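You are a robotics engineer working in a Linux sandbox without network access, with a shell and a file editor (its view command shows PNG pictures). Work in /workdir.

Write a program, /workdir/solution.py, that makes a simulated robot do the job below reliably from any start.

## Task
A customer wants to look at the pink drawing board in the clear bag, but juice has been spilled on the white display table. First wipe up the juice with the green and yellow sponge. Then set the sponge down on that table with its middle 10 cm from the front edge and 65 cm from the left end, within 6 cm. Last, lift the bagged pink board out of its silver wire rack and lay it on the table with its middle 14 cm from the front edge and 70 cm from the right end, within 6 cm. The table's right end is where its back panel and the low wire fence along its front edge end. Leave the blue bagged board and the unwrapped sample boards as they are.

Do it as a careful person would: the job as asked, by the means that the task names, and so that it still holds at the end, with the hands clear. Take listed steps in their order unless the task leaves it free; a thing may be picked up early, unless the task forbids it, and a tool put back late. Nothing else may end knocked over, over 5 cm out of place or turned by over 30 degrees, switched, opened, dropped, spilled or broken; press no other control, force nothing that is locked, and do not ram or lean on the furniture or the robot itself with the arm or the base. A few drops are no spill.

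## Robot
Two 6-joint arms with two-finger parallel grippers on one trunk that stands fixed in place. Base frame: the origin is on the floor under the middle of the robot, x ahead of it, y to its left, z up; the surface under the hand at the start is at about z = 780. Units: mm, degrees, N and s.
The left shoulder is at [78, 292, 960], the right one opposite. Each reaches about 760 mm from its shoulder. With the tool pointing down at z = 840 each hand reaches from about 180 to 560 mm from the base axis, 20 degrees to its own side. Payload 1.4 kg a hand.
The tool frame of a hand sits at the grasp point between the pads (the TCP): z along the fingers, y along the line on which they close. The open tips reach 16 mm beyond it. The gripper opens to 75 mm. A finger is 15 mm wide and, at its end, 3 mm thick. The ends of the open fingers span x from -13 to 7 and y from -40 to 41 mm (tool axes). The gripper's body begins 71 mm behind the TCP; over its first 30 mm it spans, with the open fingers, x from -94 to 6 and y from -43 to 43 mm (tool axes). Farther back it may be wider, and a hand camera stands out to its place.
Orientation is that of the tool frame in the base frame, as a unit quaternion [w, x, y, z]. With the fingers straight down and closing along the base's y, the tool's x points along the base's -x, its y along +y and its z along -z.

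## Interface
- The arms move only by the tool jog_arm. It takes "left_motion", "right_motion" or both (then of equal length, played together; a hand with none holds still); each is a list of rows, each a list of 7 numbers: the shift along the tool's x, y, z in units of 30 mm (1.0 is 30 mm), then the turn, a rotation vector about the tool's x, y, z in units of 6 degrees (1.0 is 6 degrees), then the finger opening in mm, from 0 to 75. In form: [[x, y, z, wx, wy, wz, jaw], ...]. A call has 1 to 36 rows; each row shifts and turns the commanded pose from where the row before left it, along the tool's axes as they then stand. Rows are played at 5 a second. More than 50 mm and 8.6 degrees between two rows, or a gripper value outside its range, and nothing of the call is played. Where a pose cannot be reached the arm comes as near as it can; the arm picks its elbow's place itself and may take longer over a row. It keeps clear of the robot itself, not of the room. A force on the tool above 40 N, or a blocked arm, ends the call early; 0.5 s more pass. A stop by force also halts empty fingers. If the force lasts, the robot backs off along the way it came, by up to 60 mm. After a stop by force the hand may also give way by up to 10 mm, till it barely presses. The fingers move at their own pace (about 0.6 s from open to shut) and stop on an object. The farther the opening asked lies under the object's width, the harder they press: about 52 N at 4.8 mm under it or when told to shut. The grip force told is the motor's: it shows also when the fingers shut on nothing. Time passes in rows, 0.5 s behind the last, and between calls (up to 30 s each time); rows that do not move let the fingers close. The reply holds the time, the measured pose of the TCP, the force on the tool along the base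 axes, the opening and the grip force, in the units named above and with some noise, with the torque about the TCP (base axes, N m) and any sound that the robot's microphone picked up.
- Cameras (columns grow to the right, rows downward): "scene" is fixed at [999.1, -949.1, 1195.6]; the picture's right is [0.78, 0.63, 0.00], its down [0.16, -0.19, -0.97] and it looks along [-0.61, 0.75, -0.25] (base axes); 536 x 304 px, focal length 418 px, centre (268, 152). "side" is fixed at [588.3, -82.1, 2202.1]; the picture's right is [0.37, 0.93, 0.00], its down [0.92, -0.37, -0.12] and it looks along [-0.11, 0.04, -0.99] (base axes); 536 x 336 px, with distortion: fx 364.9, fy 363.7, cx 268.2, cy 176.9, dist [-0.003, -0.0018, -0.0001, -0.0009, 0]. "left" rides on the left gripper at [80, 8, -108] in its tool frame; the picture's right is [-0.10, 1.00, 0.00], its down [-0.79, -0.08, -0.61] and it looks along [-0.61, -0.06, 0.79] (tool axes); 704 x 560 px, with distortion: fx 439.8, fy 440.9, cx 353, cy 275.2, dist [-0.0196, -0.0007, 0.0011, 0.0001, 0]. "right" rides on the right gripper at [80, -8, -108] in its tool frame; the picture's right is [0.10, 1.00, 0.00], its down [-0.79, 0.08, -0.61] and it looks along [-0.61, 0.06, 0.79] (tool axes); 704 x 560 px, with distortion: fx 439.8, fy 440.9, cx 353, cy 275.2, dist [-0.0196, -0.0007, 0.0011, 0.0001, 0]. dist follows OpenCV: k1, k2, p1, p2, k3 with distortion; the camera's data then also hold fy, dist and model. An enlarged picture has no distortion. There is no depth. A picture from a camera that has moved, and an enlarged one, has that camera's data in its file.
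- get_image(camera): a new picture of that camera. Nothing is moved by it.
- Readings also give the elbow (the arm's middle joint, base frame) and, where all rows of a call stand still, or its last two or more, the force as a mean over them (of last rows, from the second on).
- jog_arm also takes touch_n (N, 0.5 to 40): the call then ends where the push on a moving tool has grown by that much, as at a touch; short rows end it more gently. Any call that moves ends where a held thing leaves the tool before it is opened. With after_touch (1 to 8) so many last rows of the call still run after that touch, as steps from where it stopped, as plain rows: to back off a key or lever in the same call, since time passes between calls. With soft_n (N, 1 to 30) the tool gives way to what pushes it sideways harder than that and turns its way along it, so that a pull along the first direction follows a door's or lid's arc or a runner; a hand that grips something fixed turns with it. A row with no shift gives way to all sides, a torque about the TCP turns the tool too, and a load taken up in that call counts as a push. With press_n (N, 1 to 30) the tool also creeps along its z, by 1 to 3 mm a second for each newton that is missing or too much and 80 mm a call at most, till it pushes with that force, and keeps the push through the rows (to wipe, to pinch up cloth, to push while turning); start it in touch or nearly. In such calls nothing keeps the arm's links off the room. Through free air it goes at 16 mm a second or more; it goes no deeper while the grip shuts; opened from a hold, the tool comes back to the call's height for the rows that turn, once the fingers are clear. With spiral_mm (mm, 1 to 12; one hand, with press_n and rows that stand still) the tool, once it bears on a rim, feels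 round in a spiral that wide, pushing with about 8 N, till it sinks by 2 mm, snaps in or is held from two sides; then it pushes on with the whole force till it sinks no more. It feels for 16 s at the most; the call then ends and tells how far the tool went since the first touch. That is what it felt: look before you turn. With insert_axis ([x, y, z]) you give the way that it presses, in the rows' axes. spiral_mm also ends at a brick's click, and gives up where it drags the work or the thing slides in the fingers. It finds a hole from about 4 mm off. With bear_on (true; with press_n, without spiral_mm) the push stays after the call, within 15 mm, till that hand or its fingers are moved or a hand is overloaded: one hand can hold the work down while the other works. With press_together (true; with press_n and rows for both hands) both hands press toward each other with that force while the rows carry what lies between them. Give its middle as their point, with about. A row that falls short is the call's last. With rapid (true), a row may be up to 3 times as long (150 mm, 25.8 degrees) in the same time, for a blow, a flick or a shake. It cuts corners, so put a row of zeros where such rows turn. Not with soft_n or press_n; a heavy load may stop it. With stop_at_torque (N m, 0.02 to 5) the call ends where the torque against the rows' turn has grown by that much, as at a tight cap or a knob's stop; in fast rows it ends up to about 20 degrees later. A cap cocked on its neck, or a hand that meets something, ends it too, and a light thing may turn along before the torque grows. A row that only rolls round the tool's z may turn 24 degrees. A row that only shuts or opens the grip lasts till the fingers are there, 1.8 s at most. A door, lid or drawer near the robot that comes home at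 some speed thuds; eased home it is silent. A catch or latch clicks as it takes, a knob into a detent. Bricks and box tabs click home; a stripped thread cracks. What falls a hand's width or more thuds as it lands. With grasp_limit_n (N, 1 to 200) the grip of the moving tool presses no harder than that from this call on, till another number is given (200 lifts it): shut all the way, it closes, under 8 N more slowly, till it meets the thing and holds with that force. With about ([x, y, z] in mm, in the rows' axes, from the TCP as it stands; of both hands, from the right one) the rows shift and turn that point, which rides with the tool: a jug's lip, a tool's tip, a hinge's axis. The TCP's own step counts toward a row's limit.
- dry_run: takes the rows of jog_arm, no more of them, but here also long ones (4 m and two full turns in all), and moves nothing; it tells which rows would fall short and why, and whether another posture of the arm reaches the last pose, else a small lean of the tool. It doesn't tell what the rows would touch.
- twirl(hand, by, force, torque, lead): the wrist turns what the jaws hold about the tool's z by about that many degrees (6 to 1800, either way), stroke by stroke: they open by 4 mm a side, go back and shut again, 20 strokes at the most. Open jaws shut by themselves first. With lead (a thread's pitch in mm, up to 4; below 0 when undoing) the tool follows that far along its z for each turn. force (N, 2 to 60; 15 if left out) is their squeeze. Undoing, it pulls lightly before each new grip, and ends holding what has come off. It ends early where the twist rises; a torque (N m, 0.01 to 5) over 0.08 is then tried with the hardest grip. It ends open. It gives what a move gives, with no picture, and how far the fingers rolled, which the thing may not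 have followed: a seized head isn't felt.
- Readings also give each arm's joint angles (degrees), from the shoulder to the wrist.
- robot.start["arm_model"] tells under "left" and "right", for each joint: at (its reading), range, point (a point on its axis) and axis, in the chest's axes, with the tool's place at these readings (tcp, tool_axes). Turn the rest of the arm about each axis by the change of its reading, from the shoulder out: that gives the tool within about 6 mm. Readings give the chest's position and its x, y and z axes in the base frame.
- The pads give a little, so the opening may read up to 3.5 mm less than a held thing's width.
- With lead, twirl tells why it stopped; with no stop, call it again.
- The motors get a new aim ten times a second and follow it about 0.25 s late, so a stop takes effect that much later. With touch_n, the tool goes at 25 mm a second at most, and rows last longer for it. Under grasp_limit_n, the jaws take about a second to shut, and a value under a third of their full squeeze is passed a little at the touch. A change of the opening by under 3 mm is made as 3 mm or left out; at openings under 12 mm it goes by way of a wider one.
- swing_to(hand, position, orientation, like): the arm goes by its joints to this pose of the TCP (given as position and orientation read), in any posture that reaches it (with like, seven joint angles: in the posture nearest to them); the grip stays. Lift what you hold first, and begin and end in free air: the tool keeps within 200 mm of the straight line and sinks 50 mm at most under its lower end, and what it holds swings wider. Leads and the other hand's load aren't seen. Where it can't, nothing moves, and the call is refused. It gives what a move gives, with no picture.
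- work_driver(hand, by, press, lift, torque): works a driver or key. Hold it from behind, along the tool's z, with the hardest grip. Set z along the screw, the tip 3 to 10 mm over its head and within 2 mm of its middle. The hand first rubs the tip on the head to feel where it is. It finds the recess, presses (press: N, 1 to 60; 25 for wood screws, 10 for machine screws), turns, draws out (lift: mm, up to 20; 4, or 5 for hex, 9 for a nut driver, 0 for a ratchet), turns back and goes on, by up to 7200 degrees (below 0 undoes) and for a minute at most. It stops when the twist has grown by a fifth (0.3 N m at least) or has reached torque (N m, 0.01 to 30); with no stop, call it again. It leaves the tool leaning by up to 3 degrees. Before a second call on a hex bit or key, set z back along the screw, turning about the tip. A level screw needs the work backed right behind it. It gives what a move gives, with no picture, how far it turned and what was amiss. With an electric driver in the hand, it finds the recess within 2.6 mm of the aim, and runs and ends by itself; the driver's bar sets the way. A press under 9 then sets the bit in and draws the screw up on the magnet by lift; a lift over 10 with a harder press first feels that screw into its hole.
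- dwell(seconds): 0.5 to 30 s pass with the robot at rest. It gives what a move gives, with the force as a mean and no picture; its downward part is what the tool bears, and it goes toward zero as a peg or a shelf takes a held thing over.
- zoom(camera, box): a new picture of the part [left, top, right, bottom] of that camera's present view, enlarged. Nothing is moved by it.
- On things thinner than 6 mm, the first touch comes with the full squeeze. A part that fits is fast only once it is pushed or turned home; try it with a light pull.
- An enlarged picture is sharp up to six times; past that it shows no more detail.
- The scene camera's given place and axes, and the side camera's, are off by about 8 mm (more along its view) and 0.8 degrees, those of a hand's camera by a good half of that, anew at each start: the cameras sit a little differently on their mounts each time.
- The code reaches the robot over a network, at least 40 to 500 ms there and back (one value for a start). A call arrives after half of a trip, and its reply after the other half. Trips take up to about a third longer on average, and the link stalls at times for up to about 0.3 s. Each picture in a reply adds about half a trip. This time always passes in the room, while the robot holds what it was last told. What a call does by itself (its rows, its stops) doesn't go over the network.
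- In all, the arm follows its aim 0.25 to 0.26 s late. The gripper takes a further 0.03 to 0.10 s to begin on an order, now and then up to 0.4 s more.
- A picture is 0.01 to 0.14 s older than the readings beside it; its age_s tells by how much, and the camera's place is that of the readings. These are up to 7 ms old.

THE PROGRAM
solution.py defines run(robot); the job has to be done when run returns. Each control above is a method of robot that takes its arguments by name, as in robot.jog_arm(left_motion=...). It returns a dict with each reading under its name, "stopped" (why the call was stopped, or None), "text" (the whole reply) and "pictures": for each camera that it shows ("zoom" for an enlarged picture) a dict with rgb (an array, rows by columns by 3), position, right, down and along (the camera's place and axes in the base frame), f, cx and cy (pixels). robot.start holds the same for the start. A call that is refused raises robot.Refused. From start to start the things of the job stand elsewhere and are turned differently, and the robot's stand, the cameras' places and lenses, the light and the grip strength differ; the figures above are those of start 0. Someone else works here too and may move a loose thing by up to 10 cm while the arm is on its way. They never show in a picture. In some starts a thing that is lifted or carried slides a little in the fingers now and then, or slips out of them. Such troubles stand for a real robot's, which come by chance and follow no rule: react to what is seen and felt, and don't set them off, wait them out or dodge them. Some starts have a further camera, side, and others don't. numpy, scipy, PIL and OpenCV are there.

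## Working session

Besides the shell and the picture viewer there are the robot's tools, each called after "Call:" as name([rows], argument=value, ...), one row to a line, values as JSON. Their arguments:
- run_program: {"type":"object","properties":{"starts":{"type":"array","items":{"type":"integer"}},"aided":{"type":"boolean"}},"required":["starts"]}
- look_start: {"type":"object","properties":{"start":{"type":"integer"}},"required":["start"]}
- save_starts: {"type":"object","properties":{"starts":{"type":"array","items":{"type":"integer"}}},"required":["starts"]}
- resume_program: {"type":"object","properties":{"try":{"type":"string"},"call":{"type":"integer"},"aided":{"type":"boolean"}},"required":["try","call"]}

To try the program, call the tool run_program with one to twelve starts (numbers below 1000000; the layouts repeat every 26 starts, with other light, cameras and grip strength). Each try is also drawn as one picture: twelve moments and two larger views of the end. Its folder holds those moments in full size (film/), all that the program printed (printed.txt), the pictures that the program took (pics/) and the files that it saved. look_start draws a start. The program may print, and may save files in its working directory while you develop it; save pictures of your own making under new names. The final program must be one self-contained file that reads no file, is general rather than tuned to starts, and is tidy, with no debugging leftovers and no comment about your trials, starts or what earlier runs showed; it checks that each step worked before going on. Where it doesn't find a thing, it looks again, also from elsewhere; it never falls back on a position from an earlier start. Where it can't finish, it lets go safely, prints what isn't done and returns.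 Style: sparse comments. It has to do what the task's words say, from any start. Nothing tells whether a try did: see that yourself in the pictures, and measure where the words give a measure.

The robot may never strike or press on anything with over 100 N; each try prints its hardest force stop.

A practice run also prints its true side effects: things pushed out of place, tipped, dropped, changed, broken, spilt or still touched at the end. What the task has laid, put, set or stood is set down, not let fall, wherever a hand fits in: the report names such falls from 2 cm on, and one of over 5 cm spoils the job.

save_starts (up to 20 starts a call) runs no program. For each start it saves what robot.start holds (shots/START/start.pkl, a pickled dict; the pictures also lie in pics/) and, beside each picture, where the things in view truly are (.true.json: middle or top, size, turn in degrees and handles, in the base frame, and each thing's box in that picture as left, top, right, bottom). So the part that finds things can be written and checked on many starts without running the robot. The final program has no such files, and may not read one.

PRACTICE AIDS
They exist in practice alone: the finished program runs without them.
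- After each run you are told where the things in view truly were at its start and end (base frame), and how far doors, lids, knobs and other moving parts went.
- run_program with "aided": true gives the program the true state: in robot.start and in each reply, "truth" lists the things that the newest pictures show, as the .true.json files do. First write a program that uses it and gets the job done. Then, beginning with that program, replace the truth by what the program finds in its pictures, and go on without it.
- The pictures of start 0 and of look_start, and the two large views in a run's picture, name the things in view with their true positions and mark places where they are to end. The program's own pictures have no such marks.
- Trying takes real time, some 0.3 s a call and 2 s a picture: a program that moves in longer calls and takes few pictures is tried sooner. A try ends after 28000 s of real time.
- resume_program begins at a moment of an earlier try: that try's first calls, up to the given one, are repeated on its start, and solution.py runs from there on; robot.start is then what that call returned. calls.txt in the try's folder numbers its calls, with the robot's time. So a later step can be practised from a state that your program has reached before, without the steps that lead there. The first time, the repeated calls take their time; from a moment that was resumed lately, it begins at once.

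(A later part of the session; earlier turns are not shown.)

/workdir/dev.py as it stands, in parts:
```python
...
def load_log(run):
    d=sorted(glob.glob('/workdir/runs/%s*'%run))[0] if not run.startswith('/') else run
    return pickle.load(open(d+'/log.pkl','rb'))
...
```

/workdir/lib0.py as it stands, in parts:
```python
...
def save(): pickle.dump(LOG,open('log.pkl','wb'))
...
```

View /workdir/runs/026_start58/z.png

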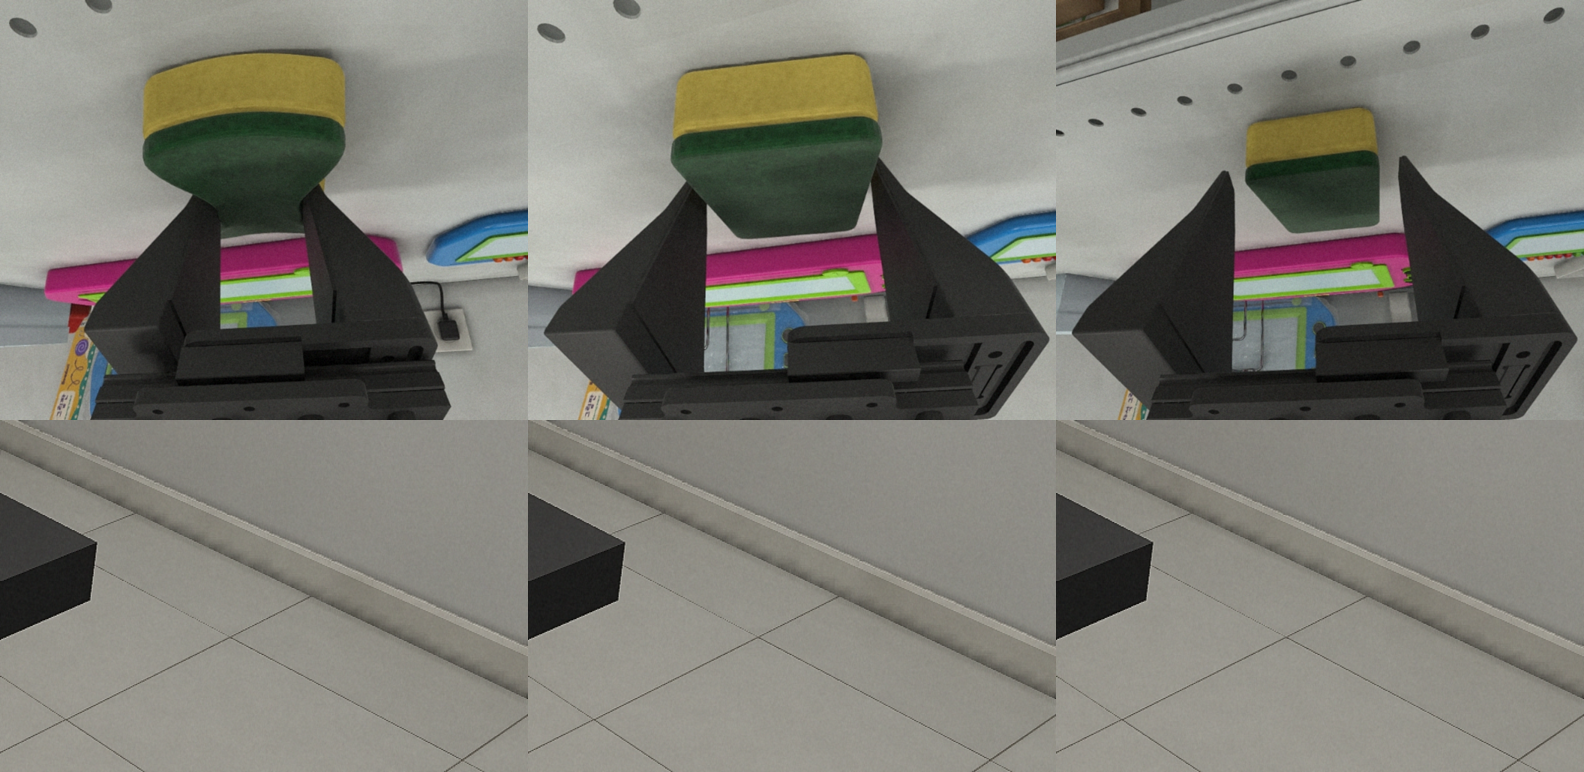

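View /workdir/runs/027_start46/z.png

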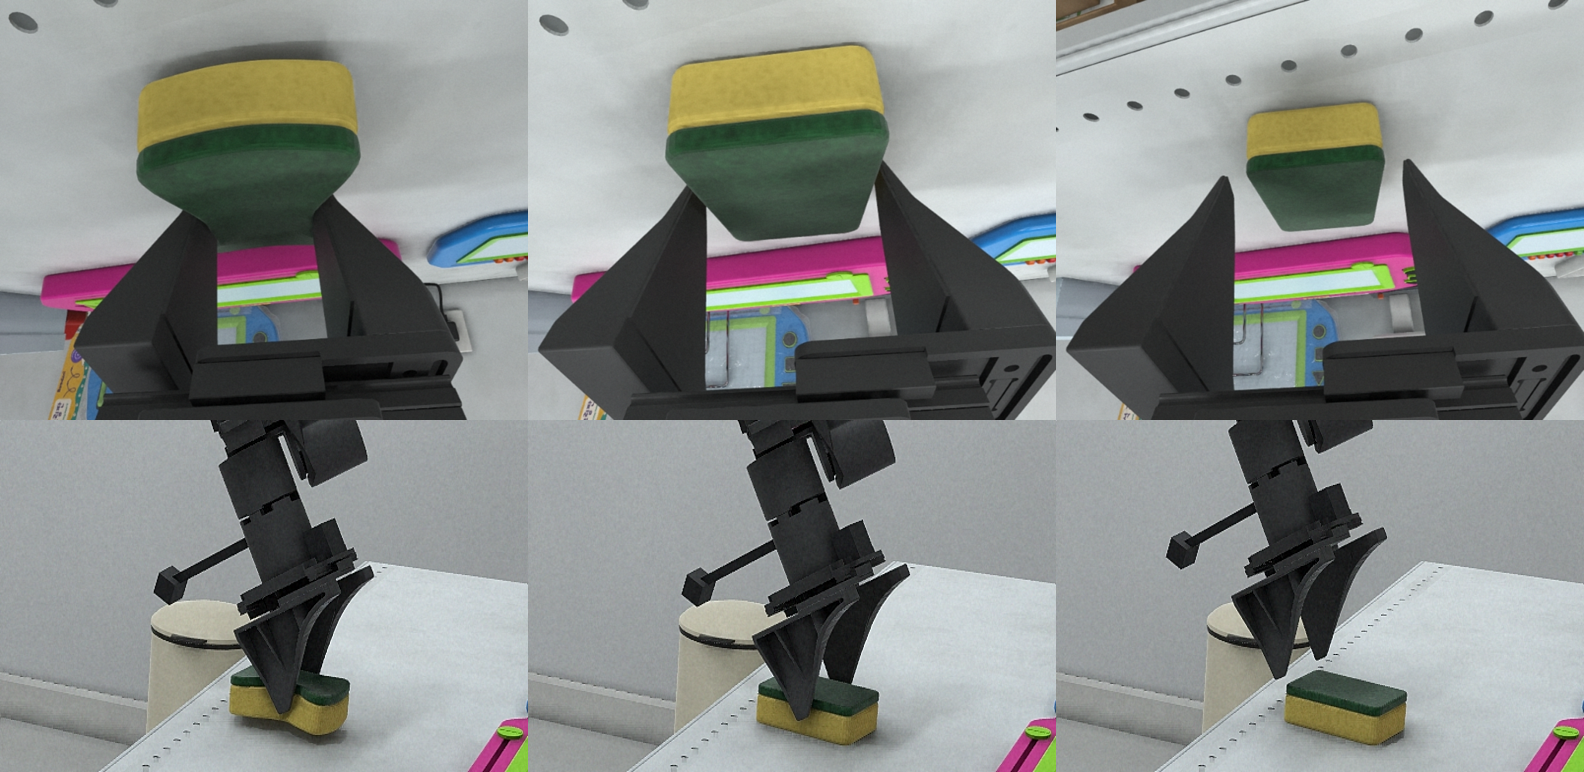

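```bash
cd /workdir && cat > solution.py <<'E'
from PIL import Image
import numpy as np
def run(robot):
    r=robot.get_image(camera="left"); a=Image.fromarray(r["pictures"]["left"]["rgb"])
    for t in r.get("truth",[]):
        if 'sponge' in t['name']: print({k:v for k,v in t.items() if k!='box'})
    a.save("z.png")
E
```

```text
(no output)
```

Call:
resume_program(try="023_start58", call=80, aided=true)

```text
start 58: the program ran to its end; ended at 152 s after 1 calls; force stops 0; side effects: sponge is still touched; picture: runs/028_start58/film.png
truly, at the start (base frame, mm): sponge middle [435.0, 393.0, 796.0]; display table front top [535.0, 450.0, 780.0], turned -90.0 degrees; bagged drawing board middle [417.0, -377.0, 908.0], turned -92.0 degrees; three-hoop board rack middle [583.0, -416.0, 864.0], turned -90.0 degrees; small gift box lid middle [770.0, 25.0, 848.0], turned -86.0 degrees; small gift box middle [770.0, 25.0, 819.0], turned -86.0 degrees; carded letter set middle [406.0, -58.0, 524.0], turned -90.0 degrees; carded letter set middle [393.0, -54.0, 524.0], turned -90.0 degrees; carded letter set middle [381.0, -50.0, 524.0], turned -90.0 degrees; carded letter set middle [368.0, -58.0, 524.0], turned -90.0 degrees; carded letter set middle [356.0, -54.0, 524.0], turned -90.0 degrees; carded letter set middle [343.0, -50.0, 524.0], turned -90.0 degrees; header card middle [415.0, -628.0, 930.0], turned to 16.1 degrees (shut 0.0, open 90.0)
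truly, at the end (base frame, mm): sponge middle [500.0, 502.0, 846.0]; display table front top [535.0, 450.0, 780.0], turned -90.0 degrees; bagged drawing board middle [417.0, -377.0, 908.0], turned -92.0 degrees; eraser slider middle [689.0, 495.0, 810.0], slid to 0.0 (shut 0.0, open 250.0); round magnet stamp middle [757.0, 553.0, 807.0], turned 90.0 degrees; square magnet stamp middle [805.0, 557.0, 807.0], turned 90.0 degrees; sample drawing board middle [820.0, 370.0, 795.0], turned -90.0 degrees; doodle pad slider middle [688.0, 798.0, 796.0], slid to 0.0 (shut 0.0, open 126.0); triangle magnet stamp middle [853.0, 553.0, 807.0], turned 90.0 degrees; sample doodle pad middle [772.0, 736.0, 788.0], turned -90.0 degrees; eighth counting bead middle [845.0, 718.0, 791.0], slid to 0.0 (shut 0.0, open 49.0); header card middle [415.0, -628.0, 930.0], turned to 16.1 degrees (shut 0.0, open 90.0); seventh counting bead middle [845.0, 730.0, 791.0], slid to 0.0 (shut 0.0, open 49.0); leaf picture middle [343.0, 270.0, 534.0], turned -90.0 degrees; sixth counting bead middle [845.0, 742.0, 791.0], slid to 0.0 (shut 0.0, open 49.0); fifth counting bead middle [845.0, 753.0, 791.0], slid to 0.0 (shut 0.0, open 49.0)
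truly, parts that move: header card turns from 0 (shut) to 90 (open) degrees: 16.1 at the start, 16.1 to 16.1 on the way, 16.1 at the end; eraser slider slides from 0 (shut) to 250 (open) mm: 0 at the start, 0 to 0 on the way, 0 at the end; doodle pad slider slides from 0 (shut) to 126 (open) mm: 0 at the start, 0 to 0 on the way, 0 at the end; eighth counting bead slides from 0 (shut) to 49 (open) mm: 0 at the start, 0 to 0 on the way, 0 at the end; seventh counting bead slides from 0 (shut) to 49 (open) mm: 0 at the start, 0 to 0 on the way, 0 at the end; sixth counting bead slides from 0 (shut) to 49 (open) mm: 0 at the start, 0 to 0 on the way, 0 at the end; fifth counting bead slides from 0 (shut) to 49 (open) mm: 0 at the start, 0 to 0 on the way, 0 at the end
{'name': 'sponge', 'centre': [498.0, 502.0, 846.0], 'corners': [[547.0, 526.0, 836.0], [459.0, 542.0, 842.0], [449.0, 479.0, 855.0], [537.0, 463.0, 849.0]], 'top_z': 869.0}
```

Call:
resume_program(try="023_start46", call=65, aided=true)

```text
start 46: the program ran to its end; ended at 127 s after 1 calls; force stops 0; side effects: sponge is still touched; picture: runs/029_start46/film.png
truly, at the start (base frame, mm): sponge middle [486.0, 455.0, 796.0]; display table front top [585.0, 450.0, 780.0], turned -90.0 degrees; bagged drawing board middle [468.0, -372.0, 908.0], turned -90.0 degrees; header card middle [471.0, -624.0, 922.0], turned to 14.2 degrees (shut 0.0, open 90.0); tall gift box lid middle [365.0, -765.0, 962.0], turned -72.0 degrees; tall gift box middle [365.0, -765.0, 931.0], turned -72.0 degrees; large shallow gift box lid middle [339.0, -768.0, 863.0], turned -87.0 degrees; large shallow gift box middle [339.0, -768.0, 852.0], turned -87.0 degrees; large deep gift box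 lid middle [336.0, -761.0, 801.0], turned -90.0 degrees; large deep gift box middle [336.0, -761.0, 783.0], turned -90.0 degrees; three-hoop board rack middle [633.0, -416.0, 864.0], turned -90.0 degrees
truly, at the end (base frame, mm): sponge middle [553.0, 506.0, 843.0]; display table front top [585.0, 450.0, 780.0], turned -90.0 degrees; bagged drawing board middle [468.0, -372.0, 908.0], turned -90.0 degrees; eraser slider middle [739.0, 495.0, 810.0], slid to 0.0 (shut 0.0, open 250.0); round magnet stamp middle [807.0, 553.0, 807.0], turned 90.0 degrees; square magnet stamp middle [855.0, 557.0, 807.0], turned 90.0 degrees; sample drawing board middle [870.0, 370.0, 795.0], turned -90.0 degrees; triangle magnet stamp middle [903.0, 553.0, 807.0], turned 90.0 degrees; sample doodle pad middle [822.0, 736.0, 788.0], turned -90.0 degrees; eighth counting bead middle [895.0, 718.0, 791.0], slid to 0.0 (shut 0.0, open 49.0); seventh counting bead middle [895.0, 730.0, 791.0], slid to 0.0 (shut 0.0, open 49.0); sixth counting bead middle [895.0, 742.0, 791.0], slid to 0.0 (shut 0.0, open 49.0); leaf picture middle [393.0, 270.0, 534.0], turned -90.0 degrees; fifth counting bead middle [895.0, 753.0, 791.0], slid to 0.0 (shut 0.0, open 49.0)
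truly, parts that move: header card turns from 0 (shut) to 90 (open) degrees: 14.2 at the start, 14.2 to 14.2 on the way, 14.2 at the end; eraser slider slides from 0 (shut) to 250 (open) mm: 0 at the start, 0 to 0 on the way, 0 at the end; eighth counting bead slides from 0 (shut) to 49 (open) mm: 0 at the start, 0 to 0 on the way, 0 at the end; seventh counting bead slides from 0 (shut) to 49 (open) mm: 0 at the start, 0 to 0 on the way, 0 at the end; sixth counting bead slides from 0 (shut) to 49 (open) mm: 0 at the start, 0 to 0 on the way, 0 at the end; fifth counting bead slides from 0 (shut) to 49 (open) mm: 0 at the start, 0 to 0 on the way, 0 at the end; fourth counting bead slides from 0 (shut) to 49 (open) mm: 0 at the start, 0 to 0 on the way, 0 at the end
{'name': 'sponge', 'centre': [552.0, 506.0, 842.0], 'corners': [[599.0, 476.0, 834.0], [594.0, 541.0, 834.0], [506.0, 535.0, 850.0], [511.0, 470.0, 850.0]], 'top_z': 874.0}
```

```bash
cd /workdir && python -c "
from PIL import Image
import numpy as np
Image.fromarray(np.hstack([np.array(Image.open('runs/%s/z.png'%r)) for r in('028_start58','029_start46')])).save('view/a.png')"
```

```text
(no output)
```

View /workdir/view/a.png

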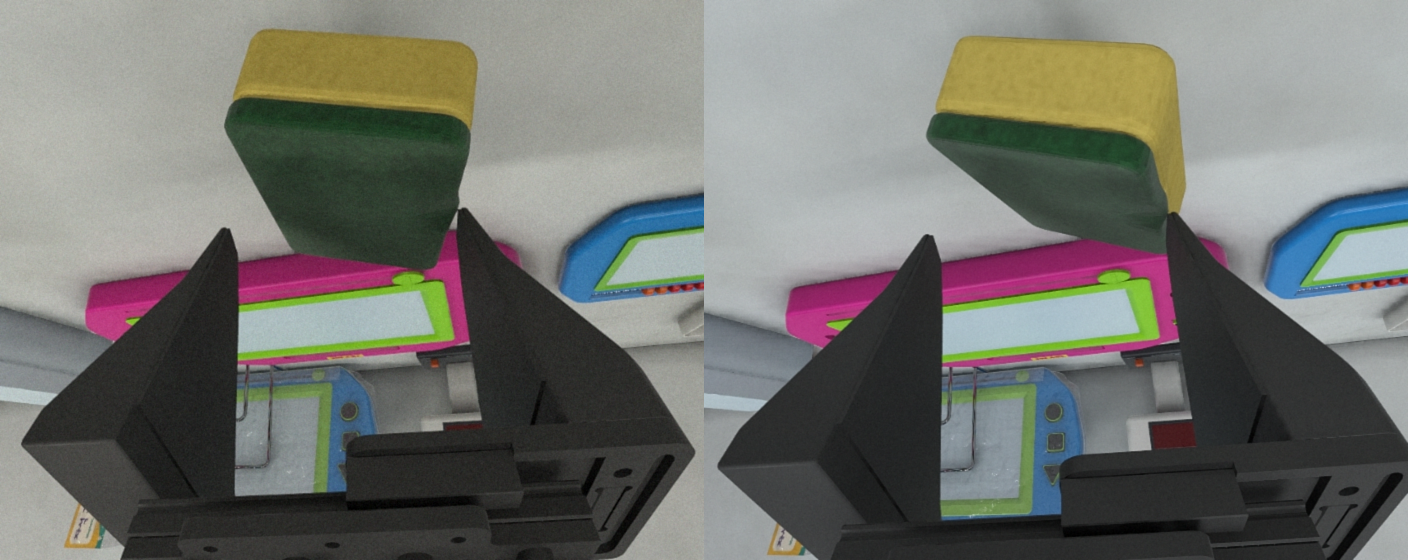

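```bash
cd /workdir && for d in runs/01[78]* runs/02[23]*; do echo -n "${d#runs/} "; sed -n "/grasp_limit_n.: 12}/,/right play/p" $d/dbg.txt | grep "left play" | sed -E 's/.* w ([0-9.]+).*/\1/' | uniq | tr '\n' ' '; echo; done
cat > solution.py <<'E'
import os
def run(robot):
    def snap(tag):
        r=robot.get_image(camera="left")
        for t in r.get("truth",[]):
            if 'sponge' in t['name']: print(tag,t['centre'],t.get('top_z'))
    robot.jog_arm(left_motion=[[0,0,0,0,0,0,75]]*3)
    for k in range(3):
        robot.jog_arm(left_motion=[[0,0,-0.9,0,0,0,75]]); snap(k)
E
```

```text
017_start1 42.5 39.2 
017_start10 34.5 31.1 
017_start11 
017_start12 40.0 36.8 
017_start15 37.1 36.8 33.9 
017_start16 38.4 35.7 
017_start17 36.7 33.5 
017_start18 41.1 37.7 
017_start19 39.8 35.5 
017_start3 39.0 
017_start7 39.8 36.7 
017_start8 38.1 34.7 
018_start10 37.4 34.6 
018_start11 39.9 37.3 34.3 
018_start16 37.6 
018_start8 37.5 34.4 32.9 
022_start16 38.4 35.7 
022_start21 39.8 38.0 36.6 
022_start23 37.6 35.9 
022_start24 42.2 40.5 
022_start25 35.4 44.7 35.4 32.8 
022_start8 39.7 36.6 
023_start105 41.8 40.2 
023_start219 37.6 34.6 
023_start26 36.8 33.5 
023_start28 40.5 37.8 
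023_start30 38.3 34.9 
023_start31 37.8 33.6 
023_start330 40.9 35.9 
023_start35 37.9 36.5 
023_start40 39.1 38.9 
023_start441 40.9 38.0 37.3 
023_start46 40.3 44.2 41.0 
023_start58 41.4 36.7 
```

Call:
resume_program(try="023_start58", call=78, aided=true)

```text
start 58: the program ran to its end; ended at 154 s after 7 calls; force stops 0; side effects: none; picture: runs/030_start58/film.png
truly, at the start (base frame, mm): sponge middle [435.0, 393.0, 796.0]; display table front top [535.0, 450.0, 780.0], turned -90.0 degrees; bagged drawing board middle [417.0, -377.0, 908.0], turned -92.0 degrees; three-hoop board rack middle [583.0, -416.0, 864.0], turned -90.0 degrees; small gift box lid middle [770.0, 25.0, 848.0], turned -86.0 degrees; small gift box middle [770.0, 25.0, 819.0], turned -86.0 degrees; carded letter set middle [406.0, -58.0, 524.0], turned -90.0 degrees; carded letter set middle [393.0, -54.0, 524.0], turned -90.0 degrees; carded letter set middle [381.0, -50.0, 524.0], turned -90.0 degrees; carded letter set middle [368.0, -58.0, 524.0], turned -90.0 degrees; carded letter set middle [356.0, -54.0, 524.0], turned -90.0 degrees; carded letter set middle [343.0, -50.0, 524.0], turned -90.0 degrees; header card middle [415.0, -628.0, 930.0], turned to 16.1 degrees (shut 0.0, open 90.0)
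truly, at the end (base frame, mm): sponge middle [498.0, 500.0, 796.0]; display table front top [535.0, 450.0, 780.0], turned -90.0 degrees; bagged drawing board middle [417.0, -377.0, 908.0], turned -92.0 degrees; eraser slider middle [689.0, 495.0, 810.0], slid to 0.0 (shut 0.0, open 250.0); round magnet stamp middle [757.0, 553.0, 807.0], turned 90.0 degrees; square magnet stamp middle [805.0, 557.0, 807.0], turned 90.0 degrees; doodle pad slider middle [688.0, 798.0, 796.0], slid to 0.0 (shut 0.0, open 126.0); sample drawing board middle [820.0, 370.0, 795.0], turned -90.0 degrees; sample doodle pad middle [772.0, 736.0, 788.0], turned -90.0 degrees; triangle magnet stamp middle [853.0, 553.0, 807.0], turned 90.0 degrees; leaf picture middle [343.0, 270.0, 534.0], turned -90.0 degrees; header card middle [415.0, -628.0, 930.0], turned to 16.1 degrees (shut 0.0, open 90.0)
truly, parts that move: header card turns from 0 (shut) to 90 (open) degrees: 16.1 at the start, 16.1 to 16.1 on the way, 16.1 at the end; eraser slider slides from 0 (shut) to 250 (open) mm: 0 at the start, 0 to 0 on the way, 0 at the end; doodle pad slider slides from 0 (shut) to 126 (open) mm: 0 at the start, 0 to 0 on the way, 0 at the end; eighth counting bead slides from 0 (shut) to 49 (open) mm: 0 at the start, 0 to 0 on the way, 0 at the end; seventh counting bead slides from 0 (shut) to 49 (open) mm: 0 at the start, 0 to 0 on the way, 0 at the end; sixth counting bead slides from 0 (shut) to 49 (open) mm: 0 at the start, 0 to 0 on the way, 0 at the end; fifth counting bead slides from 0 (shut) to 49 (open) mm: 0 at the start, 0 to 0 on the way, 0 at the end
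0 [498.0, 500.0, 796.0] 812.0
1 [498.0, 500.0, 796.0] 812.0
2 [498.0, 500.0, 796.0] 812.0
```

Call:
resume_program(try="023_start46", call=63, aided=true)

```text
start 46: the program ran to its end; ended at 130 s after 7 calls; force stops 0; side effects: none; picture: runs/031_start46/film.png
truly, at the start (base frame, mm): sponge middle [486.0, 455.0, 796.0]; display table front top [585.0, 450.0, 780.0], turned -90.0 degrees; bagged drawing board middle [468.0, -372.0, 908.0], turned -90.0 degrees; header card middle [471.0, -624.0, 922.0], turned to 14.2 degrees (shut 0.0, open 90.0); tall gift box lid middle [365.0, -765.0, 962.0], turned -72.0 degrees; tall gift box middle [365.0, -765.0, 931.0], turned -72.0 degrees; large shallow gift box lid middle [339.0, -768.0, 863.0], turned -87.0 degrees; large shallow gift box middle [339.0, -768.0, 852.0], turned -87.0 degrees; large deep gift box lid middle [336.0, -761.0, 801.0], turned -90.0 degrees; large deep gift box middle [336.0, -761.0, 783.0], turned -90.0 degrees; three-hoop board rack middle [633.0, -416.0, 864.0], turned -90.0 degrees
truly, at the end (base frame, mm): sponge middle [547.0, 498.0, 796.0]; display table front top [585.0, 450.0, 780.0], turned -90.0 degrees; bagged drawing board middle [468.0, -372.0, 908.0], turned -90.0 degrees; eraser slider middle [739.0, 495.0, 810.0], slid to 0.0 (shut 0.0, open 250.0); round magnet stamp middle [807.0, 553.0, 807.0], turned 90.0 degrees; square magnet stamp middle [855.0, 557.0, 807.0], turned 90.0 degrees; sample drawing board middle [870.0, 370.0, 795.0], turned -90.0 degrees; sample doodle pad middle [822.0, 736.0, 788.0], turned -90.0 degrees; triangle magnet stamp middle [903.0, 553.0, 807.0], turned 90.0 degrees; leaf picture middle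 [393.0, 270.0, 534.0], turned -90.0 degrees; eighth counting bead middle [895.0, 718.0, 791.0], slid to 0.0 (shut 0.0, open 49.0)
truly, parts that move: header card turns from 0 (shut) to 90 (open) degrees: 14.2 at the start, 14.2 to 14.2 on the way, 14.2 at the end; eraser slider slides from 0 (shut) to 250 (open) mm: 0 at the start, 0 to 0 on the way, 0 at the end; eighth counting bead slides from 0 (shut) to 49 (open) mm: 0 at the start, 0 to 0 on the way, 0 at the end; seventh counting bead slides from 0 (shut) to 49 (open) mm: 0 at the start, 0 to 0 on the way, 0 at the end; sixth counting bead slides from 0 (shut) to 49 (open) mm: 0 at the start, 0 to 0 on the way, 0 at the end; fifth counting bead slides from 0 (shut) to 49 (open) mm: 0 at the start, 0 to 0 on the way, 0 at the end; fourth counting bead slides from 0 (shut) to 49 (open) mm: 0 at the start, 0 to 0 on the way, 0 at the end
0 [547.0, 498.0, 796.0] 812.0
1 [547.0, 498.0, 796.0] 812.0
2 [547.0, 498.0, 796.0] 812.0
```

```bash
cd /workdir && sed -i 's/\[\[0,0,-0.9,0,0,0,75\]\]/[[-0.45,0,-0.78,0,0,0,75]]/' solution.py && cat solution.py
```

```text
import os
def run(robot):
    def snap(tag):
        r=robot.get_image(camera="left")
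        for t in r.get("truth",[]):
            if 'sponge' in t['name']: print(tag,t['centre'],t.get('top_z'))
    robot.jog_arm(left_motion=[[0,0,0,0,0,0,75]]*3)
    for k in range(3):
        robot.jog_arm(left_motion=[[-0.45,0,-0.78,0,0,0,75]]); snap(k)
```

Call:
resume_program(try="023_start58", call=78, aided=true)

```text
start 58: the program ran to its end; ended at 154 s after 7 calls; force stops 0; side effects: none; picture: runs/032_start58/film.png
truly, at the start (base frame, mm): sponge middle [435.0, 393.0, 796.0]; display table front top [535.0, 450.0, 780.0], turned -90.0 degrees; bagged drawing board middle [417.0, -377.0, 908.0], turned -92.0 degrees; three-hoop board rack middle [583.0, -416.0, 864.0], turned -90.0 degrees; small gift box lid middle [770.0, 25.0, 848.0], turned -86.0 degrees; small gift box middle [770.0, 25.0, 819.0], turned -86.0 degrees; carded letter set middle [406.0, -58.0, 524.0], turned -90.0 degrees; carded letter set middle [393.0, -54.0, 524.0], turned -90.0 degrees; carded letter set middle [381.0, -50.0, 524.0], turned -90.0 degrees; carded letter set middle [368.0, -58.0, 524.0], turned -90.0 degrees; carded letter set middle [356.0, -54.0, 524.0], turned -90.0 degrees; carded letter set middle [343.0, -50.0, 524.0], turned -90.0 degrees; header card middle [415.0, -628.0, 930.0], turned to 16.1 degrees (shut 0.0, open 90.0)
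truly, at the end (base frame, mm): sponge middle [497.0, 500.0, 796.0]; display table front top [535.0, 450.0, 780.0], turned -90.0 degrees; bagged drawing board middle [417.0, -377.0, 908.0], turned -92.0 degrees; eraser slider middle [689.0, 495.0, 810.0], slid to 0.0 (shut 0.0, open 250.0); round magnet stamp middle [757.0, 553.0, 807.0], turned 90.0 degrees; square magnet stamp middle [805.0, 557.0, 807.0], turned 90.0 degrees; sample drawing board middle [820.0, 370.0, 795.0], turned -90.0 degrees; doodle pad slider middle [688.0, 798.0, 796.0], slid to 0.0 (shut 0.0, open 126.0); triangle magnet stamp middle [853.0, 553.0, 807.0], turned 90.0 degrees; sample doodle pad middle [772.0, 736.0, 788.0], turned -90.0 degrees; eighth counting bead middle [845.0, 718.0, 791.0], slid to 0.0 (shut 0.0, open 49.0); header card middle [415.0, -628.0, 930.0], turned to 16.1 degrees (shut 0.0, open 90.0); leaf picture middle [343.0, 270.0, 534.0], turned -90.0 degrees; seventh counting bead middle [845.0, 730.0, 791.0], slid to 0.0 (shut 0.0, open 49.0); sixth counting bead middle [845.0, 742.0, 791.0], slid to 0.0 (shut 0.0, open 49.0); fifth counting bead middle [845.0, 753.0, 791.0], slid to 0.0 (shut 0.0, open 49.0)
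truly, parts that move: header card turns from 0 (shut) to 90 (open) degrees: 16.1 at the start, 16.1 to 16.1 on the way, 16.1 at the end; eraser slider slides from 0 (shut) to 250 (open) mm: 0 at the start, 0 to 0 on the way, 0 at the end; doodle pad slider slides from 0 (shut) to 126 (open) mm: 0 at the start, 0 to 0 on the way, 0 at the end; eighth counting bead slides from 0 (shut) to 49 (open) mm: 0 at the start, 0 to 0 on the way, 0 at the end; seventh counting bead slides from 0 (shut) to 49 (open) mm: 0 at the start, 0 to 0 on the way, 0 at the end; sixth counting bead slides from 0 (shut) to 49 (open) mm: 0 at the start, 0 to 0 on the way, 0 at the end; fifth counting bead slides from 0 (shut) to 49 (open) mm: 0 at the start, 0 to 0 on the way, 0 at the end
0 [497.0, 500.0, 796.0] 812.0
1 [497.0, 500.0, 796.0] 812.0
2 [497.0, 500.0, 796.0] 812.0
```

Call:
resume_program(try="023_start46", call=63, aided=true)

```text
start 46: the program ran to its end; ended at 130 s after 7 calls; force stops 0; side effects: none; picture: runs/033_start46/film.png
truly, at the start (base frame, mm): sponge middle [486.0, 455.0, 796.0]; display table front top [585.0, 450.0, 780.0], turned -90.0 degrees; bagged drawing board middle [468.0, -372.0, 908.0], turned -90.0 degrees; header card middle [471.0, -624.0, 922.0], turned to 14.2 degrees (shut 0.0, open 90.0); tall gift box lid middle [365.0, -765.0, 962.0], turned -72.0 degrees; tall gift box middle [365.0, -765.0, 931.0], turned -72.0 degrees; large shallow gift box lid middle [339.0, -768.0, 863.0], turned -87.0 degrees; large shallow gift box middle [339.0, -768.0, 852.0], turned -87.0 degrees; large deep gift box lid middle [336.0, -761.0, 801.0], turned -90.0 degrees; large deep gift box middle [336.0, -761.0,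 783.0], turned -90.0 degrees; three-hoop board rack middle [633.0, -416.0, 864.0], turned -90.0 degrees
truly, at the end (base frame, mm): sponge middle [547.0, 498.0, 796.0]; display table front top [585.0, 450.0, 780.0], turned -90.0 degrees; bagged drawing board middle [468.0, -372.0, 908.0], turned -90.0 degrees; eraser slider middle [739.0, 495.0, 810.0], slid to 0.0 (shut 0.0, open 250.0); round magnet stamp middle [807.0, 553.0, 807.0], turned 90.0 degrees; square magnet stamp middle [855.0, 557.0, 807.0], turned 90.0 degrees; sample drawing board middle [870.0, 370.0, 795.0], turned -90.0 degrees; triangle magnet stamp middle [903.0, 553.0, 807.0], turned 90.0 degrees; sample doodle pad middle [822.0, 736.0, 788.0], turned -90.0 degrees; eighth counting bead middle [895.0, 718.0, 791.0], slid to 0.0 (shut 0.0, open 49.0); seventh counting bead middle [895.0, 730.0, 791.0], slid to 0.0 (shut 0.0, open 49.0); sixth counting bead middle [895.0, 742.0, 791.0], slid to 0.0 (shut 0.0, open 49.0); leaf picture middle [393.0, 270.0, 534.0], turned -90.0 degrees; fifth counting bead middle [895.0, 753.0, 791.0], slid to 0.0 (shut 0.0, open 49.0); magnet pen middle [860.0, 193.0, 805.0], turned 0.0 degrees; fourth counting bead middle [895.0, 765.0, 791.0], slid to 0.0 (shut 0.0, open 49.0)
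truly, parts that move: header card turns from 0 (shut) to 90 (open) degrees: 14.2 at the start, 14.2 to 14.2 on the way, 14.2 at the end; eraser slider slides from 0 (shut) to 250 (open) mm: 0 at the start, 0 to 0 on the way, 0 at the end; eighth counting bead slides from 0 (shut) to 49 (open) mm: 0 at the start, 0 to 0 on the way, 0 at the end; seventh counting bead slides from 0 (shut) to 49 (open) mm: 0 at the start, 0 to 0 on the way, 0 at the end; sixth counting bead slides from 0 (shut) to 49 (open) mm: 0 at the start, 0 to 0 on the way, 0 at the end; fifth counting bead slides from 0 (shut) to 49 (open) mm: 0 at the start, 0 to 0 on the way, 0 at the end; fourth counting bead slides from 0 (shut) to 49 (open) mm: 0 at the start, 0 to 0 on the way, 0 at the end
0 [547.0, 498.0, 796.0] 812.0
1 [547.0, 498.0, 796.0] 812.0
2 [547.0, 498.0, 796.0] 812.0
```

```bash
cd /workdir && cat > mk.py <<'E'
import sys
from dev import *
R={}
for run,n in(('023_start58',80),('023_start46',65)):
    L=load_log(run); k=[e[1] for e in L[1:] if len(e)>3 and e[3]==n][0]; R[round(L[0][1]['truth'][0]['centre'][0]) if 0 else run]=k['left_motion']
print({k:np.round(v,2).tolist() for k,v in R.items()})
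open('solution.py','w').write('''
import numpy as np
R=%r
def run(robot):
    rows=R['023_start58' if robot.start['left_position'][0]<520 else '023_start46']
    def snap(tag):
        r=robot.get_image(camera="left")
        for t in r.get("truth",[]):
            if 'sponge' in t['name']: print('RESULT',tag,t['centre'],t.get('top_z'))
    still=[[0,0,0,0,0,0,75.]]
    %s
    snap('end')
'''%(R,sys.argv[1]))
E
python mk.py "robot.jog_arm(left_motion=still*3); robot.jog_arm(left_motion=rows)"
```

```text
{'023_start58': [[-0.4, 0.02, -0.64, -0.0, -0.0, 0.0, 75.0], [-0.4, 0.02, -0.64, -0.0, -0.0, 0.0, 75.0], [-0.4, 0.02, -0.64, -0.0, -0.0, 0.0, 75.0], [-0.4, 0.02, -0.64, -0.0, -0.0, 0.0, 75.0]], '023_start46': [[-0.48, -0.03, -0.87, -0.0, -0.0, 0.0, 75.0], [-0.49, -0.03, -0.87, -0.0, -0.0, 0.0, 75.0], [-0.49, -0.03, -0.87, -0.0, -0.0, 0.0, 75.0]]}
```

Call:
resume_program(try="023_start58", call=78, aided=true)

```text
start 58: the program ran to its end; ended at 152 s after 3 calls; force stops 0; side effects: sponge is still touched; picture: runs/034_start58/film.png
truly, at the start (base frame, mm): sponge middle [435.0, 393.0, 796.0]; display table front top [535.0, 450.0, 780.0], turned -90.0 degrees; bagged drawing board middle [417.0, -377.0, 908.0], turned -92.0 degrees; three-hoop board rack middle [583.0, -416.0, 864.0], turned -90.0 degrees; small gift box lid middle [770.0, 25.0, 848.0], turned -86.0 degrees; small gift box middle [770.0, 25.0, 819.0], turned -86.0 degrees; carded letter set middle [406.0, -58.0, 524.0], turned -90.0 degrees; carded letter set middle [393.0, -54.0, 524.0], turned -90.0 degrees; carded letter set middle [381.0, -50.0, 524.0], turned -90.0 degrees; carded letter set middle [368.0, -58.0, 524.0], turned -90.0 degrees;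 carded letter set middle [356.0, -54.0, 524.0], turned -90.0 degrees; carded letter set middle [343.0, -50.0, 524.0], turned -90.0 degrees; header card middle [415.0, -628.0, 930.0], turned to 16.1 degrees (shut 0.0, open 90.0)
truly, at the end (base frame, mm): sponge middle [500.0, 502.0, 846.0]; display table front top [535.0, 450.0, 780.0], turned -90.0 degrees; bagged drawing board middle [417.0, -377.0, 908.0], turned -92.0 degrees; eraser slider middle [689.0, 495.0, 810.0], slid to 0.0 (shut 0.0, open 250.0); round magnet stamp middle [757.0, 553.0, 807.0], turned 90.0 degrees; square magnet stamp middle [805.0, 557.0, 807.0], turned 90.0 degrees; sample drawing board middle [820.0, 370.0, 795.0], turned -90.0 degrees; doodle pad slider middle [688.0, 798.0, 796.0], slid to 0.0 (shut 0.0, open 126.0); triangle magnet stamp middle [853.0, 553.0, 807.0], turned 90.0 degrees; sample doodle pad middle [772.0, 736.0, 788.0], turned -90.0 degrees; eighth counting bead middle [845.0, 718.0, 791.0], slid to 0.0 (shut 0.0, open 49.0); header card middle [415.0, -628.0, 930.0], turned to 16.1 degrees (shut 0.0, open 90.0); seventh counting bead middle [845.0, 730.0, 791.0], slid to 0.0 (shut 0.0, open 49.0); leaf picture middle [343.0, 270.0, 534.0], turned -90.0 degrees; sixth counting bead middle [845.0, 742.0, 791.0], slid to 0.0 (shut 0.0, open 49.0); fifth counting bead middle [845.0, 753.0, 791.0], slid to 0.0 (shut 0.0, open 49.0)
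truly, parts that move: header card turns from 0 (shut) to 90 (open) degrees: 16.1 at the start, 16.1 to 16.1 on the way, 16.1 at the end; eraser slider slides from 0 (shut) to 250 (open) mm: 0 at the start, 0 to 0 on the way, 0 at the end; doodle pad slider slides from 0 (shut) to 126 (open) mm: 0 at the start, 0 to 0 on the way, 0 at the end; eighth counting bead slides from 0 (shut) to 49 (open) mm: 0 at the start, 0 to 0 on the way, 0 at the end; seventh counting bead slides from 0 (shut) to 49 (open) mm: 0 at the start, 0 to 0 on the way, 0 at the end; sixth counting bead slides from 0 (shut) to 49 (open) mm: 0 at the start, 0 to 0 on the way, 0 at the end; fifth counting bead slides from 0 (shut) to 49 (open) mm: 0 at the start, 0 to 0 on the way, 0 at the end
RESULT end [498.0, 502.0, 846.0] 869.0
```

Call:
resume_program(try="023_start46", call=63, aided=true)

```text
start 46: the program ran to its end; ended at 127 s after 3 calls; force stops 0; side effects: none; picture: runs/035_start46/film.png
truly, at the start (base frame, mm): sponge middle [486.0, 455.0, 796.0]; display table front top [585.0, 450.0, 780.0], turned -90.0 degrees; bagged drawing board middle [468.0, -372.0, 908.0], turned -90.0 degrees; header card middle [471.0, -624.0, 922.0], turned to 14.2 degrees (shut 0.0, open 90.0); tall gift box lid middle [365.0, -765.0, 962.0], turned -72.0 degrees; tall gift box middle [365.0, -765.0, 931.0], turned -72.0 degrees; large shallow gift box lid middle [339.0, -768.0, 863.0], turned -87.0 degrees; large shallow gift box middle [339.0, -768.0, 852.0], turned -87.0 degrees; large deep gift box lid middle [336.0, -761.0, 801.0], turned -90.0 degrees; large deep gift box middle [336.0, -761.0, 783.0], turned -90.0 degrees; three-hoop board rack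 middle [633.0, -416.0, 864.0], turned -90.0 degrees
truly, at the end (base frame, mm): sponge middle [546.0, 502.0, 796.0]; display table front top [585.0, 450.0, 780.0], turned -90.0 degrees; bagged drawing board middle [468.0, -372.0, 908.0], turned -90.0 degrees; eraser slider middle [739.0, 495.0, 810.0], slid to 0.0 (shut 0.0, open 250.0); round magnet stamp middle [807.0, 553.0, 807.0], turned 90.0 degrees; square magnet stamp middle [855.0, 557.0, 807.0], turned 90.0 degrees; sample drawing board middle [870.0, 370.0, 795.0], turned -90.0 degrees; triangle magnet stamp middle [903.0, 553.0, 807.0], turned 90.0 degrees; sample doodle pad middle [822.0, 736.0, 788.0], turned -90.0 degrees; eighth counting bead middle [895.0, 718.0, 791.0], slid to 0.0 (shut 0.0, open 49.0); seventh counting bead middle [895.0, 730.0, 791.0], slid to 0.0 (shut 0.0, open 49.0); sixth counting bead middle [895.0, 742.0, 791.0], slid to 0.0 (shut 0.0, open 49.0); leaf picture middle [393.0, 270.0, 534.0], turned -90.0 degrees; fifth counting bead middle [895.0, 753.0, 791.0], slid to 0.0 (shut 0.0, open 49.0)
truly, parts that move: header card turns from 0 (shut) to 90 (open) degrees: 14.2 at the start, 14.2 to 14.2 on the way, 14.2 at the end; eraser slider slides from 0 (shut) to 250 (open) mm: 0 at the start, 0 to 0 on the way, 0 at the end; eighth counting bead slides from 0 (shut) to 49 (open) mm: 0 at the start, 0 to 0 on the way, 0 at the end; seventh counting bead slides from 0 (shut) to 49 (open) mm: 0 at the start, 0 to 0 on the way, 0 at the end; sixth counting bead slides from 0 (shut) to 49 (open) mm: 0 at the start, 0 to 0 on the way, 0 at the end; fifth counting bead slides from 0 (shut) to 49 (open) mm: 0 at the start, 0 to 0 on the way, 0 at the end; fourth counting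 bead slides from 0 (shut) to 49 (open) mm: 0 at the start, 0 to 0 on the way, 0 at the end
RESULT end [546.0, 502.0, 796.0] 812.0
```

```bash
cd /workdir && python mk.py "robot.jog_arm(left_motion=still*3); robot.jog_arm(left_motion=[[0,0,-0.75,0,0,0,75.]]*4)" >/dev/null
```

```text
(no output)
```

Call:
resume_program(try="023_start58", call=78, aided=true)

```text
start 58: the program ran to its end; ended at 152 s after 3 calls; force stops 0; side effects: none; picture: runs/036_start58/film.png
truly, at the start (base frame, mm): sponge middle [435.0, 393.0, 796.0]; display table front top [535.0, 450.0, 780.0], turned -90.0 degrees; bagged drawing board middle [417.0, -377.0, 908.0], turned -92.0 degrees; three-hoop board rack middle [583.0, -416.0, 864.0], turned -90.0 degrees; small gift box lid middle [770.0, 25.0, 848.0], turned -86.0 degrees; small gift box middle [770.0, 25.0, 819.0], turned -86.0 degrees; carded letter set middle [406.0, -58.0, 524.0], turned -90.0 degrees; carded letter set middle [393.0, -54.0, 524.0], turned -90.0 degrees; carded letter set middle [381.0, -50.0, 524.0], turned -90.0 degrees; carded letter set middle [368.0, -58.0, 524.0], turned -90.0 degrees; carded letter set middle [356.0, -54.0, 524.0], turned -90.0 degrees; carded letter set middle [343.0, -50.0, 524.0], turned -90.0 degrees; header card middle [415.0, -628.0, 930.0], turned to 16.1 degrees (shut 0.0, open 90.0)
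truly, at the end (base frame, mm): sponge middle [497.0, 500.0, 796.0]; display table front top [535.0, 450.0, 780.0], turned -90.0 degrees; bagged drawing board middle [417.0, -377.0, 908.0], turned -92.0 degrees; eraser slider middle [689.0, 495.0, 810.0], slid to 0.0 (shut 0.0, open 250.0); round magnet stamp middle [757.0, 553.0, 807.0], turned 90.0 degrees; square magnet stamp middle [805.0, 557.0, 807.0], turned 90.0 degrees; doodle pad slider middle [688.0, 798.0, 796.0], slid to 0.0 (shut 0.0, open 126.0); sample drawing board middle [820.0, 370.0, 795.0], turned -90.0 degrees; sample doodle pad middle [772.0, 736.0, 788.0], turned -90.0 degrees; triangle magnet stamp middle [853.0, 553.0, 807.0], turned 90.0 degrees; leaf picture middle [343.0, 270.0, 534.0], turned -90.0 degrees; header card middle [415.0, -628.0, 930.0], turned to 16.1 degrees (shut 0.0, open 90.0)
truly, parts that move: header card turns from 0 (shut) to 90 (open) degrees: 16.1 at the start, 16.1 to 16.1 on the way, 16.1 at the end; eraser slider slides from 0 (shut) to 250 (open) mm: 0 at the start, 0 to 0 on the way, 0 at the end; doodle pad slider slides from 0 (shut) to 126 (open) mm: 0 at the start, 0 to 0 on the way, 0 at the end; eighth counting bead slides from 0 (shut) to 49 (open) mm: 0 at the start, 0 to 0 on the way, 0 at the end; seventh counting bead slides from 0 (shut) to 49 (open) mm: 0 at the start, 0 to 0 on the way, 0 at the end; sixth counting bead slides from 0 (shut) to 49 (open) mm: 0 at the start, 0 to 0 on the way, 0 at the end; fifth counting bead slides from 0 (shut) to 49 (open) mm: 0 at the start, 0 to 0 on the way, 0 at the end
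RESULT end [497.0, 500.0, 796.0] 812.0
```

```bash
cd /workdir && python mk.py "robot.jog_arm(left_motion=still*3); robot.jog_arm(left_motion=[[r/3 for r in rows[0][:6]]+[75.]]*12)" >/dev/null
```

```text
(no output)
```

Call:
resume_program(try="023_start58", call=78, aided=true)

```text
start 58: the program ran to its end; ended at 153 s after 3 calls; force stops 0; side effects: none; picture: runs/037_start58/film.png
truly, at the start (base frame, mm): sponge middle [435.0, 393.0, 796.0]; display table front top [535.0, 450.0, 780.0], turned -90.0 degrees; bagged drawing board middle [417.0, -377.0, 908.0], turned -92.0 degrees; three-hoop board rack middle [583.0, -416.0, 864.0], turned -90.0 degrees; small gift box lid middle [770.0, 25.0, 848.0], turned -86.0 degrees; small gift box middle [770.0, 25.0, 819.0], turned -86.0 degrees; carded letter set middle [406.0, -58.0, 524.0], turned -90.0 degrees; carded letter set middle [393.0, -54.0, 524.0], turned -90.0 degrees; carded letter set middle [381.0, -50.0, 524.0], turned -90.0 degrees; carded letter set middle [368.0, -58.0, 524.0], turned -90.0 degrees; carded letter set middle [356.0, -54.0, 524.0], turned -90.0 degrees; carded letter set middle [343.0, -50.0, 524.0], turned -90.0 degrees; header card middle [415.0, -628.0, 930.0], turned to 16.1 degrees (shut 0.0, open 90.0)
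truly, at the end (base frame, mm): sponge middle [498.0, 500.0, 796.0]; display table front top [535.0, 450.0, 780.0], turned -90.0 degrees; bagged drawing board middle [417.0, -377.0, 908.0], turned -92.0 degrees; eraser slider middle [689.0, 495.0, 810.0], slid to 0.0 (shut 0.0, open 250.0); round magnet stamp middle [757.0, 553.0, 807.0], turned 90.0 degrees; square magnet stamp middle [805.0, 557.0, 807.0], turned 90.0 degrees; sample drawing board middle [820.0, 370.0, 795.0], turned -90.0 degrees; doodle pad slider middle [688.0, 798.0, 796.0], slid to 0.0 (shut 0.0, open 126.0); triangle magnet stamp middle [853.0, 553.0, 807.0], turned 90.0 degrees; sample doodle pad middle [772.0, 736.0, 788.0], turned -90.0 degrees; eighth counting bead middle [845.0, 718.0, 791.0], slid to 0.0 (shut 0.0, open 49.0); header card middle [415.0, -628.0, 930.0], turned to 16.1 degrees (shut 0.0, open 90.0); seventh counting bead middle [845.0, 730.0, 791.0], slid to 0.0 (shut 0.0, open 49.0); sixth counting bead middle [845.0, 742.0, 791.0], slid to 0.0 (shut 0.0, open 49.0); leaf picture middle [343.0, 270.0, 534.0], turned -90.0 degrees; fifth counting bead middle [845.0, 753.0, 791.0], slid to 0.0 (shut 0.0, open 49.0)
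truly, parts that move: header card turns from 0 (shut) to 90 (open) degrees: 16.1 at the start, 16.1 to 16.1 on the way, 16.1 at the end; eraser slider slides from 0 (shut) to 250 (open) mm: 0 at the start, 0 to 0 on the way, 0 at the end; doodle pad slider slides from 0 (shut) to 126 (open) mm: 0 at the start, 0 to 0 on the way, 0 at the end; eighth counting bead slides from 0 (shut) to 49 (open) mm: 0 at the start, 0 to 0 on the way, 0 at the end; seventh counting bead slides from 0 (shut) to 49 (open) mm: 0 at the start, 0 to 0 on the way, 0 at the end; sixth counting bead slides from 0 (shut) to 49 (open) mm: 0 at the start, 0 to 0 on the way, 0 at the end; fifth counting bead slides from 0 (shut) to 49 (open) mm: 0 at the start, 0 to 0 on the way, 0 at the end
RESULT end [498.0, 500.0, 796.0] 812.0
```

```bash
cd /workdir && python mk.py "robot.jog_arm(left_motion=still*13); robot.jog_arm(left_motion=rows)" >/dev/null
```

```text
(no output)
```

Call:
resume_program(try="023_start58", call=78, aided=true)

```text
start 58: the program ran to its end; ended at 154 s after 3 calls; force stops 0; side effects: sponge is still touched; picture: runs/038_start58/film.png
truly, at the start (base frame, mm): sponge middle [435.0, 393.0, 796.0]; display table front top [535.0, 450.0, 780.0], turned -90.0 degrees; bagged drawing board middle [417.0, -377.0, 908.0], turned -92.0 degrees; three-hoop board rack middle [583.0, -416.0, 864.0], turned -90.0 degrees; small gift box lid middle [770.0, 25.0, 848.0], turned -86.0 degrees; small gift box middle [770.0, 25.0, 819.0], turned -86.0 degrees; carded letter set middle [406.0, -58.0, 524.0], turned -90.0 degrees; carded letter set middle [393.0, -54.0, 524.0], turned -90.0 degrees; carded letter set middle [381.0, -50.0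, 524.0], turned -90.0 degrees; carded letter set middle [368.0, -58.0, 524.0], turned -90.0 degrees; carded letter set middle [356.0, -54.0, 524.0], turned -90.0 degrees; carded letter set middle [343.0, -50.0, 524.0], turned -90.0 degrees; header card middle [415.0, -628.0, 930.0], turned to 16.1 degrees (shut 0.0, open 90.0)
truly, at the end (base frame, mm): sponge middle [501.0, 503.0, 846.0]; display table front top [535.0, 450.0, 780.0], turned -90.0 degrees; bagged drawing board middle [417.0, -377.0, 908.0], turned -92.0 degrees; eraser slider middle [689.0, 495.0, 810.0], slid to 0.0 (shut 0.0, open 250.0); round magnet stamp middle [757.0, 553.0, 807.0], turned 90.0 degrees; square magnet stamp middle [805.0, 557.0, 807.0], turned 90.0 degrees; sample drawing board middle [820.0, 370.0, 795.0], turned -90.0 degrees; doodle pad slider middle [688.0, 798.0, 796.0], slid to 0.0 (shut 0.0, open 126.0); triangle magnet stamp middle [853.0, 553.0, 807.0], turned 90.0 degrees; sample doodle pad middle [772.0, 736.0, 788.0], turned -90.0 degrees; eighth counting bead middle [845.0, 718.0, 791.0], slid to 0.0 (shut 0.0, open 49.0); header card middle [415.0, -628.0, 930.0], turned to 16.1 degrees (shut 0.0, open 90.0); seventh counting bead middle [845.0, 730.0, 791.0], slid to 0.0 (shut 0.0, open 49.0); leaf picture middle [343.0, 270.0, 534.0], turned -90.0 degrees; sixth counting bead middle [845.0, 742.0, 791.0], slid to 0.0 (shut 0.0, open 49.0); fifth counting bead middle [845.0, 753.0, 791.0], slid to 0.0 (shut 0.0, open 49.0)
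truly, parts that move: header card turns from 0 (shut) to 90 (open) degrees: 16.1 at the start, 16.1 to 16.1 on the way, 16.1 at the end; eraser slider slides from 0 (shut) to 250 (open) mm: 0 at the start, 0 to 0 on the way, 0 at the end; doodle pad slider slides from 0 (shut) to 126 (open) mm: 0 at the start, 0 to 0 on the way, 0 at the end; eighth counting bead slides from 0 (shut) to 49 (open) mm: 0 at the start, 0 to 0 on the way, 0 at the end; seventh counting bead slides from 0 (shut) to 49 (open) mm: 0 at the start, 0 to 0 on the way, 0 at the end; sixth counting bead slides from 0 (shut) to 49 (open) mm: 0 at the start, 0 to 0 on the way, 0 at the end; fifth counting bead slides from 0 (shut) to 49 (open) mm: 0 at the start, 0 to 0 on the way, 0 at the end
RESULT end [498.0, 503.0, 845.0] 871.0
```

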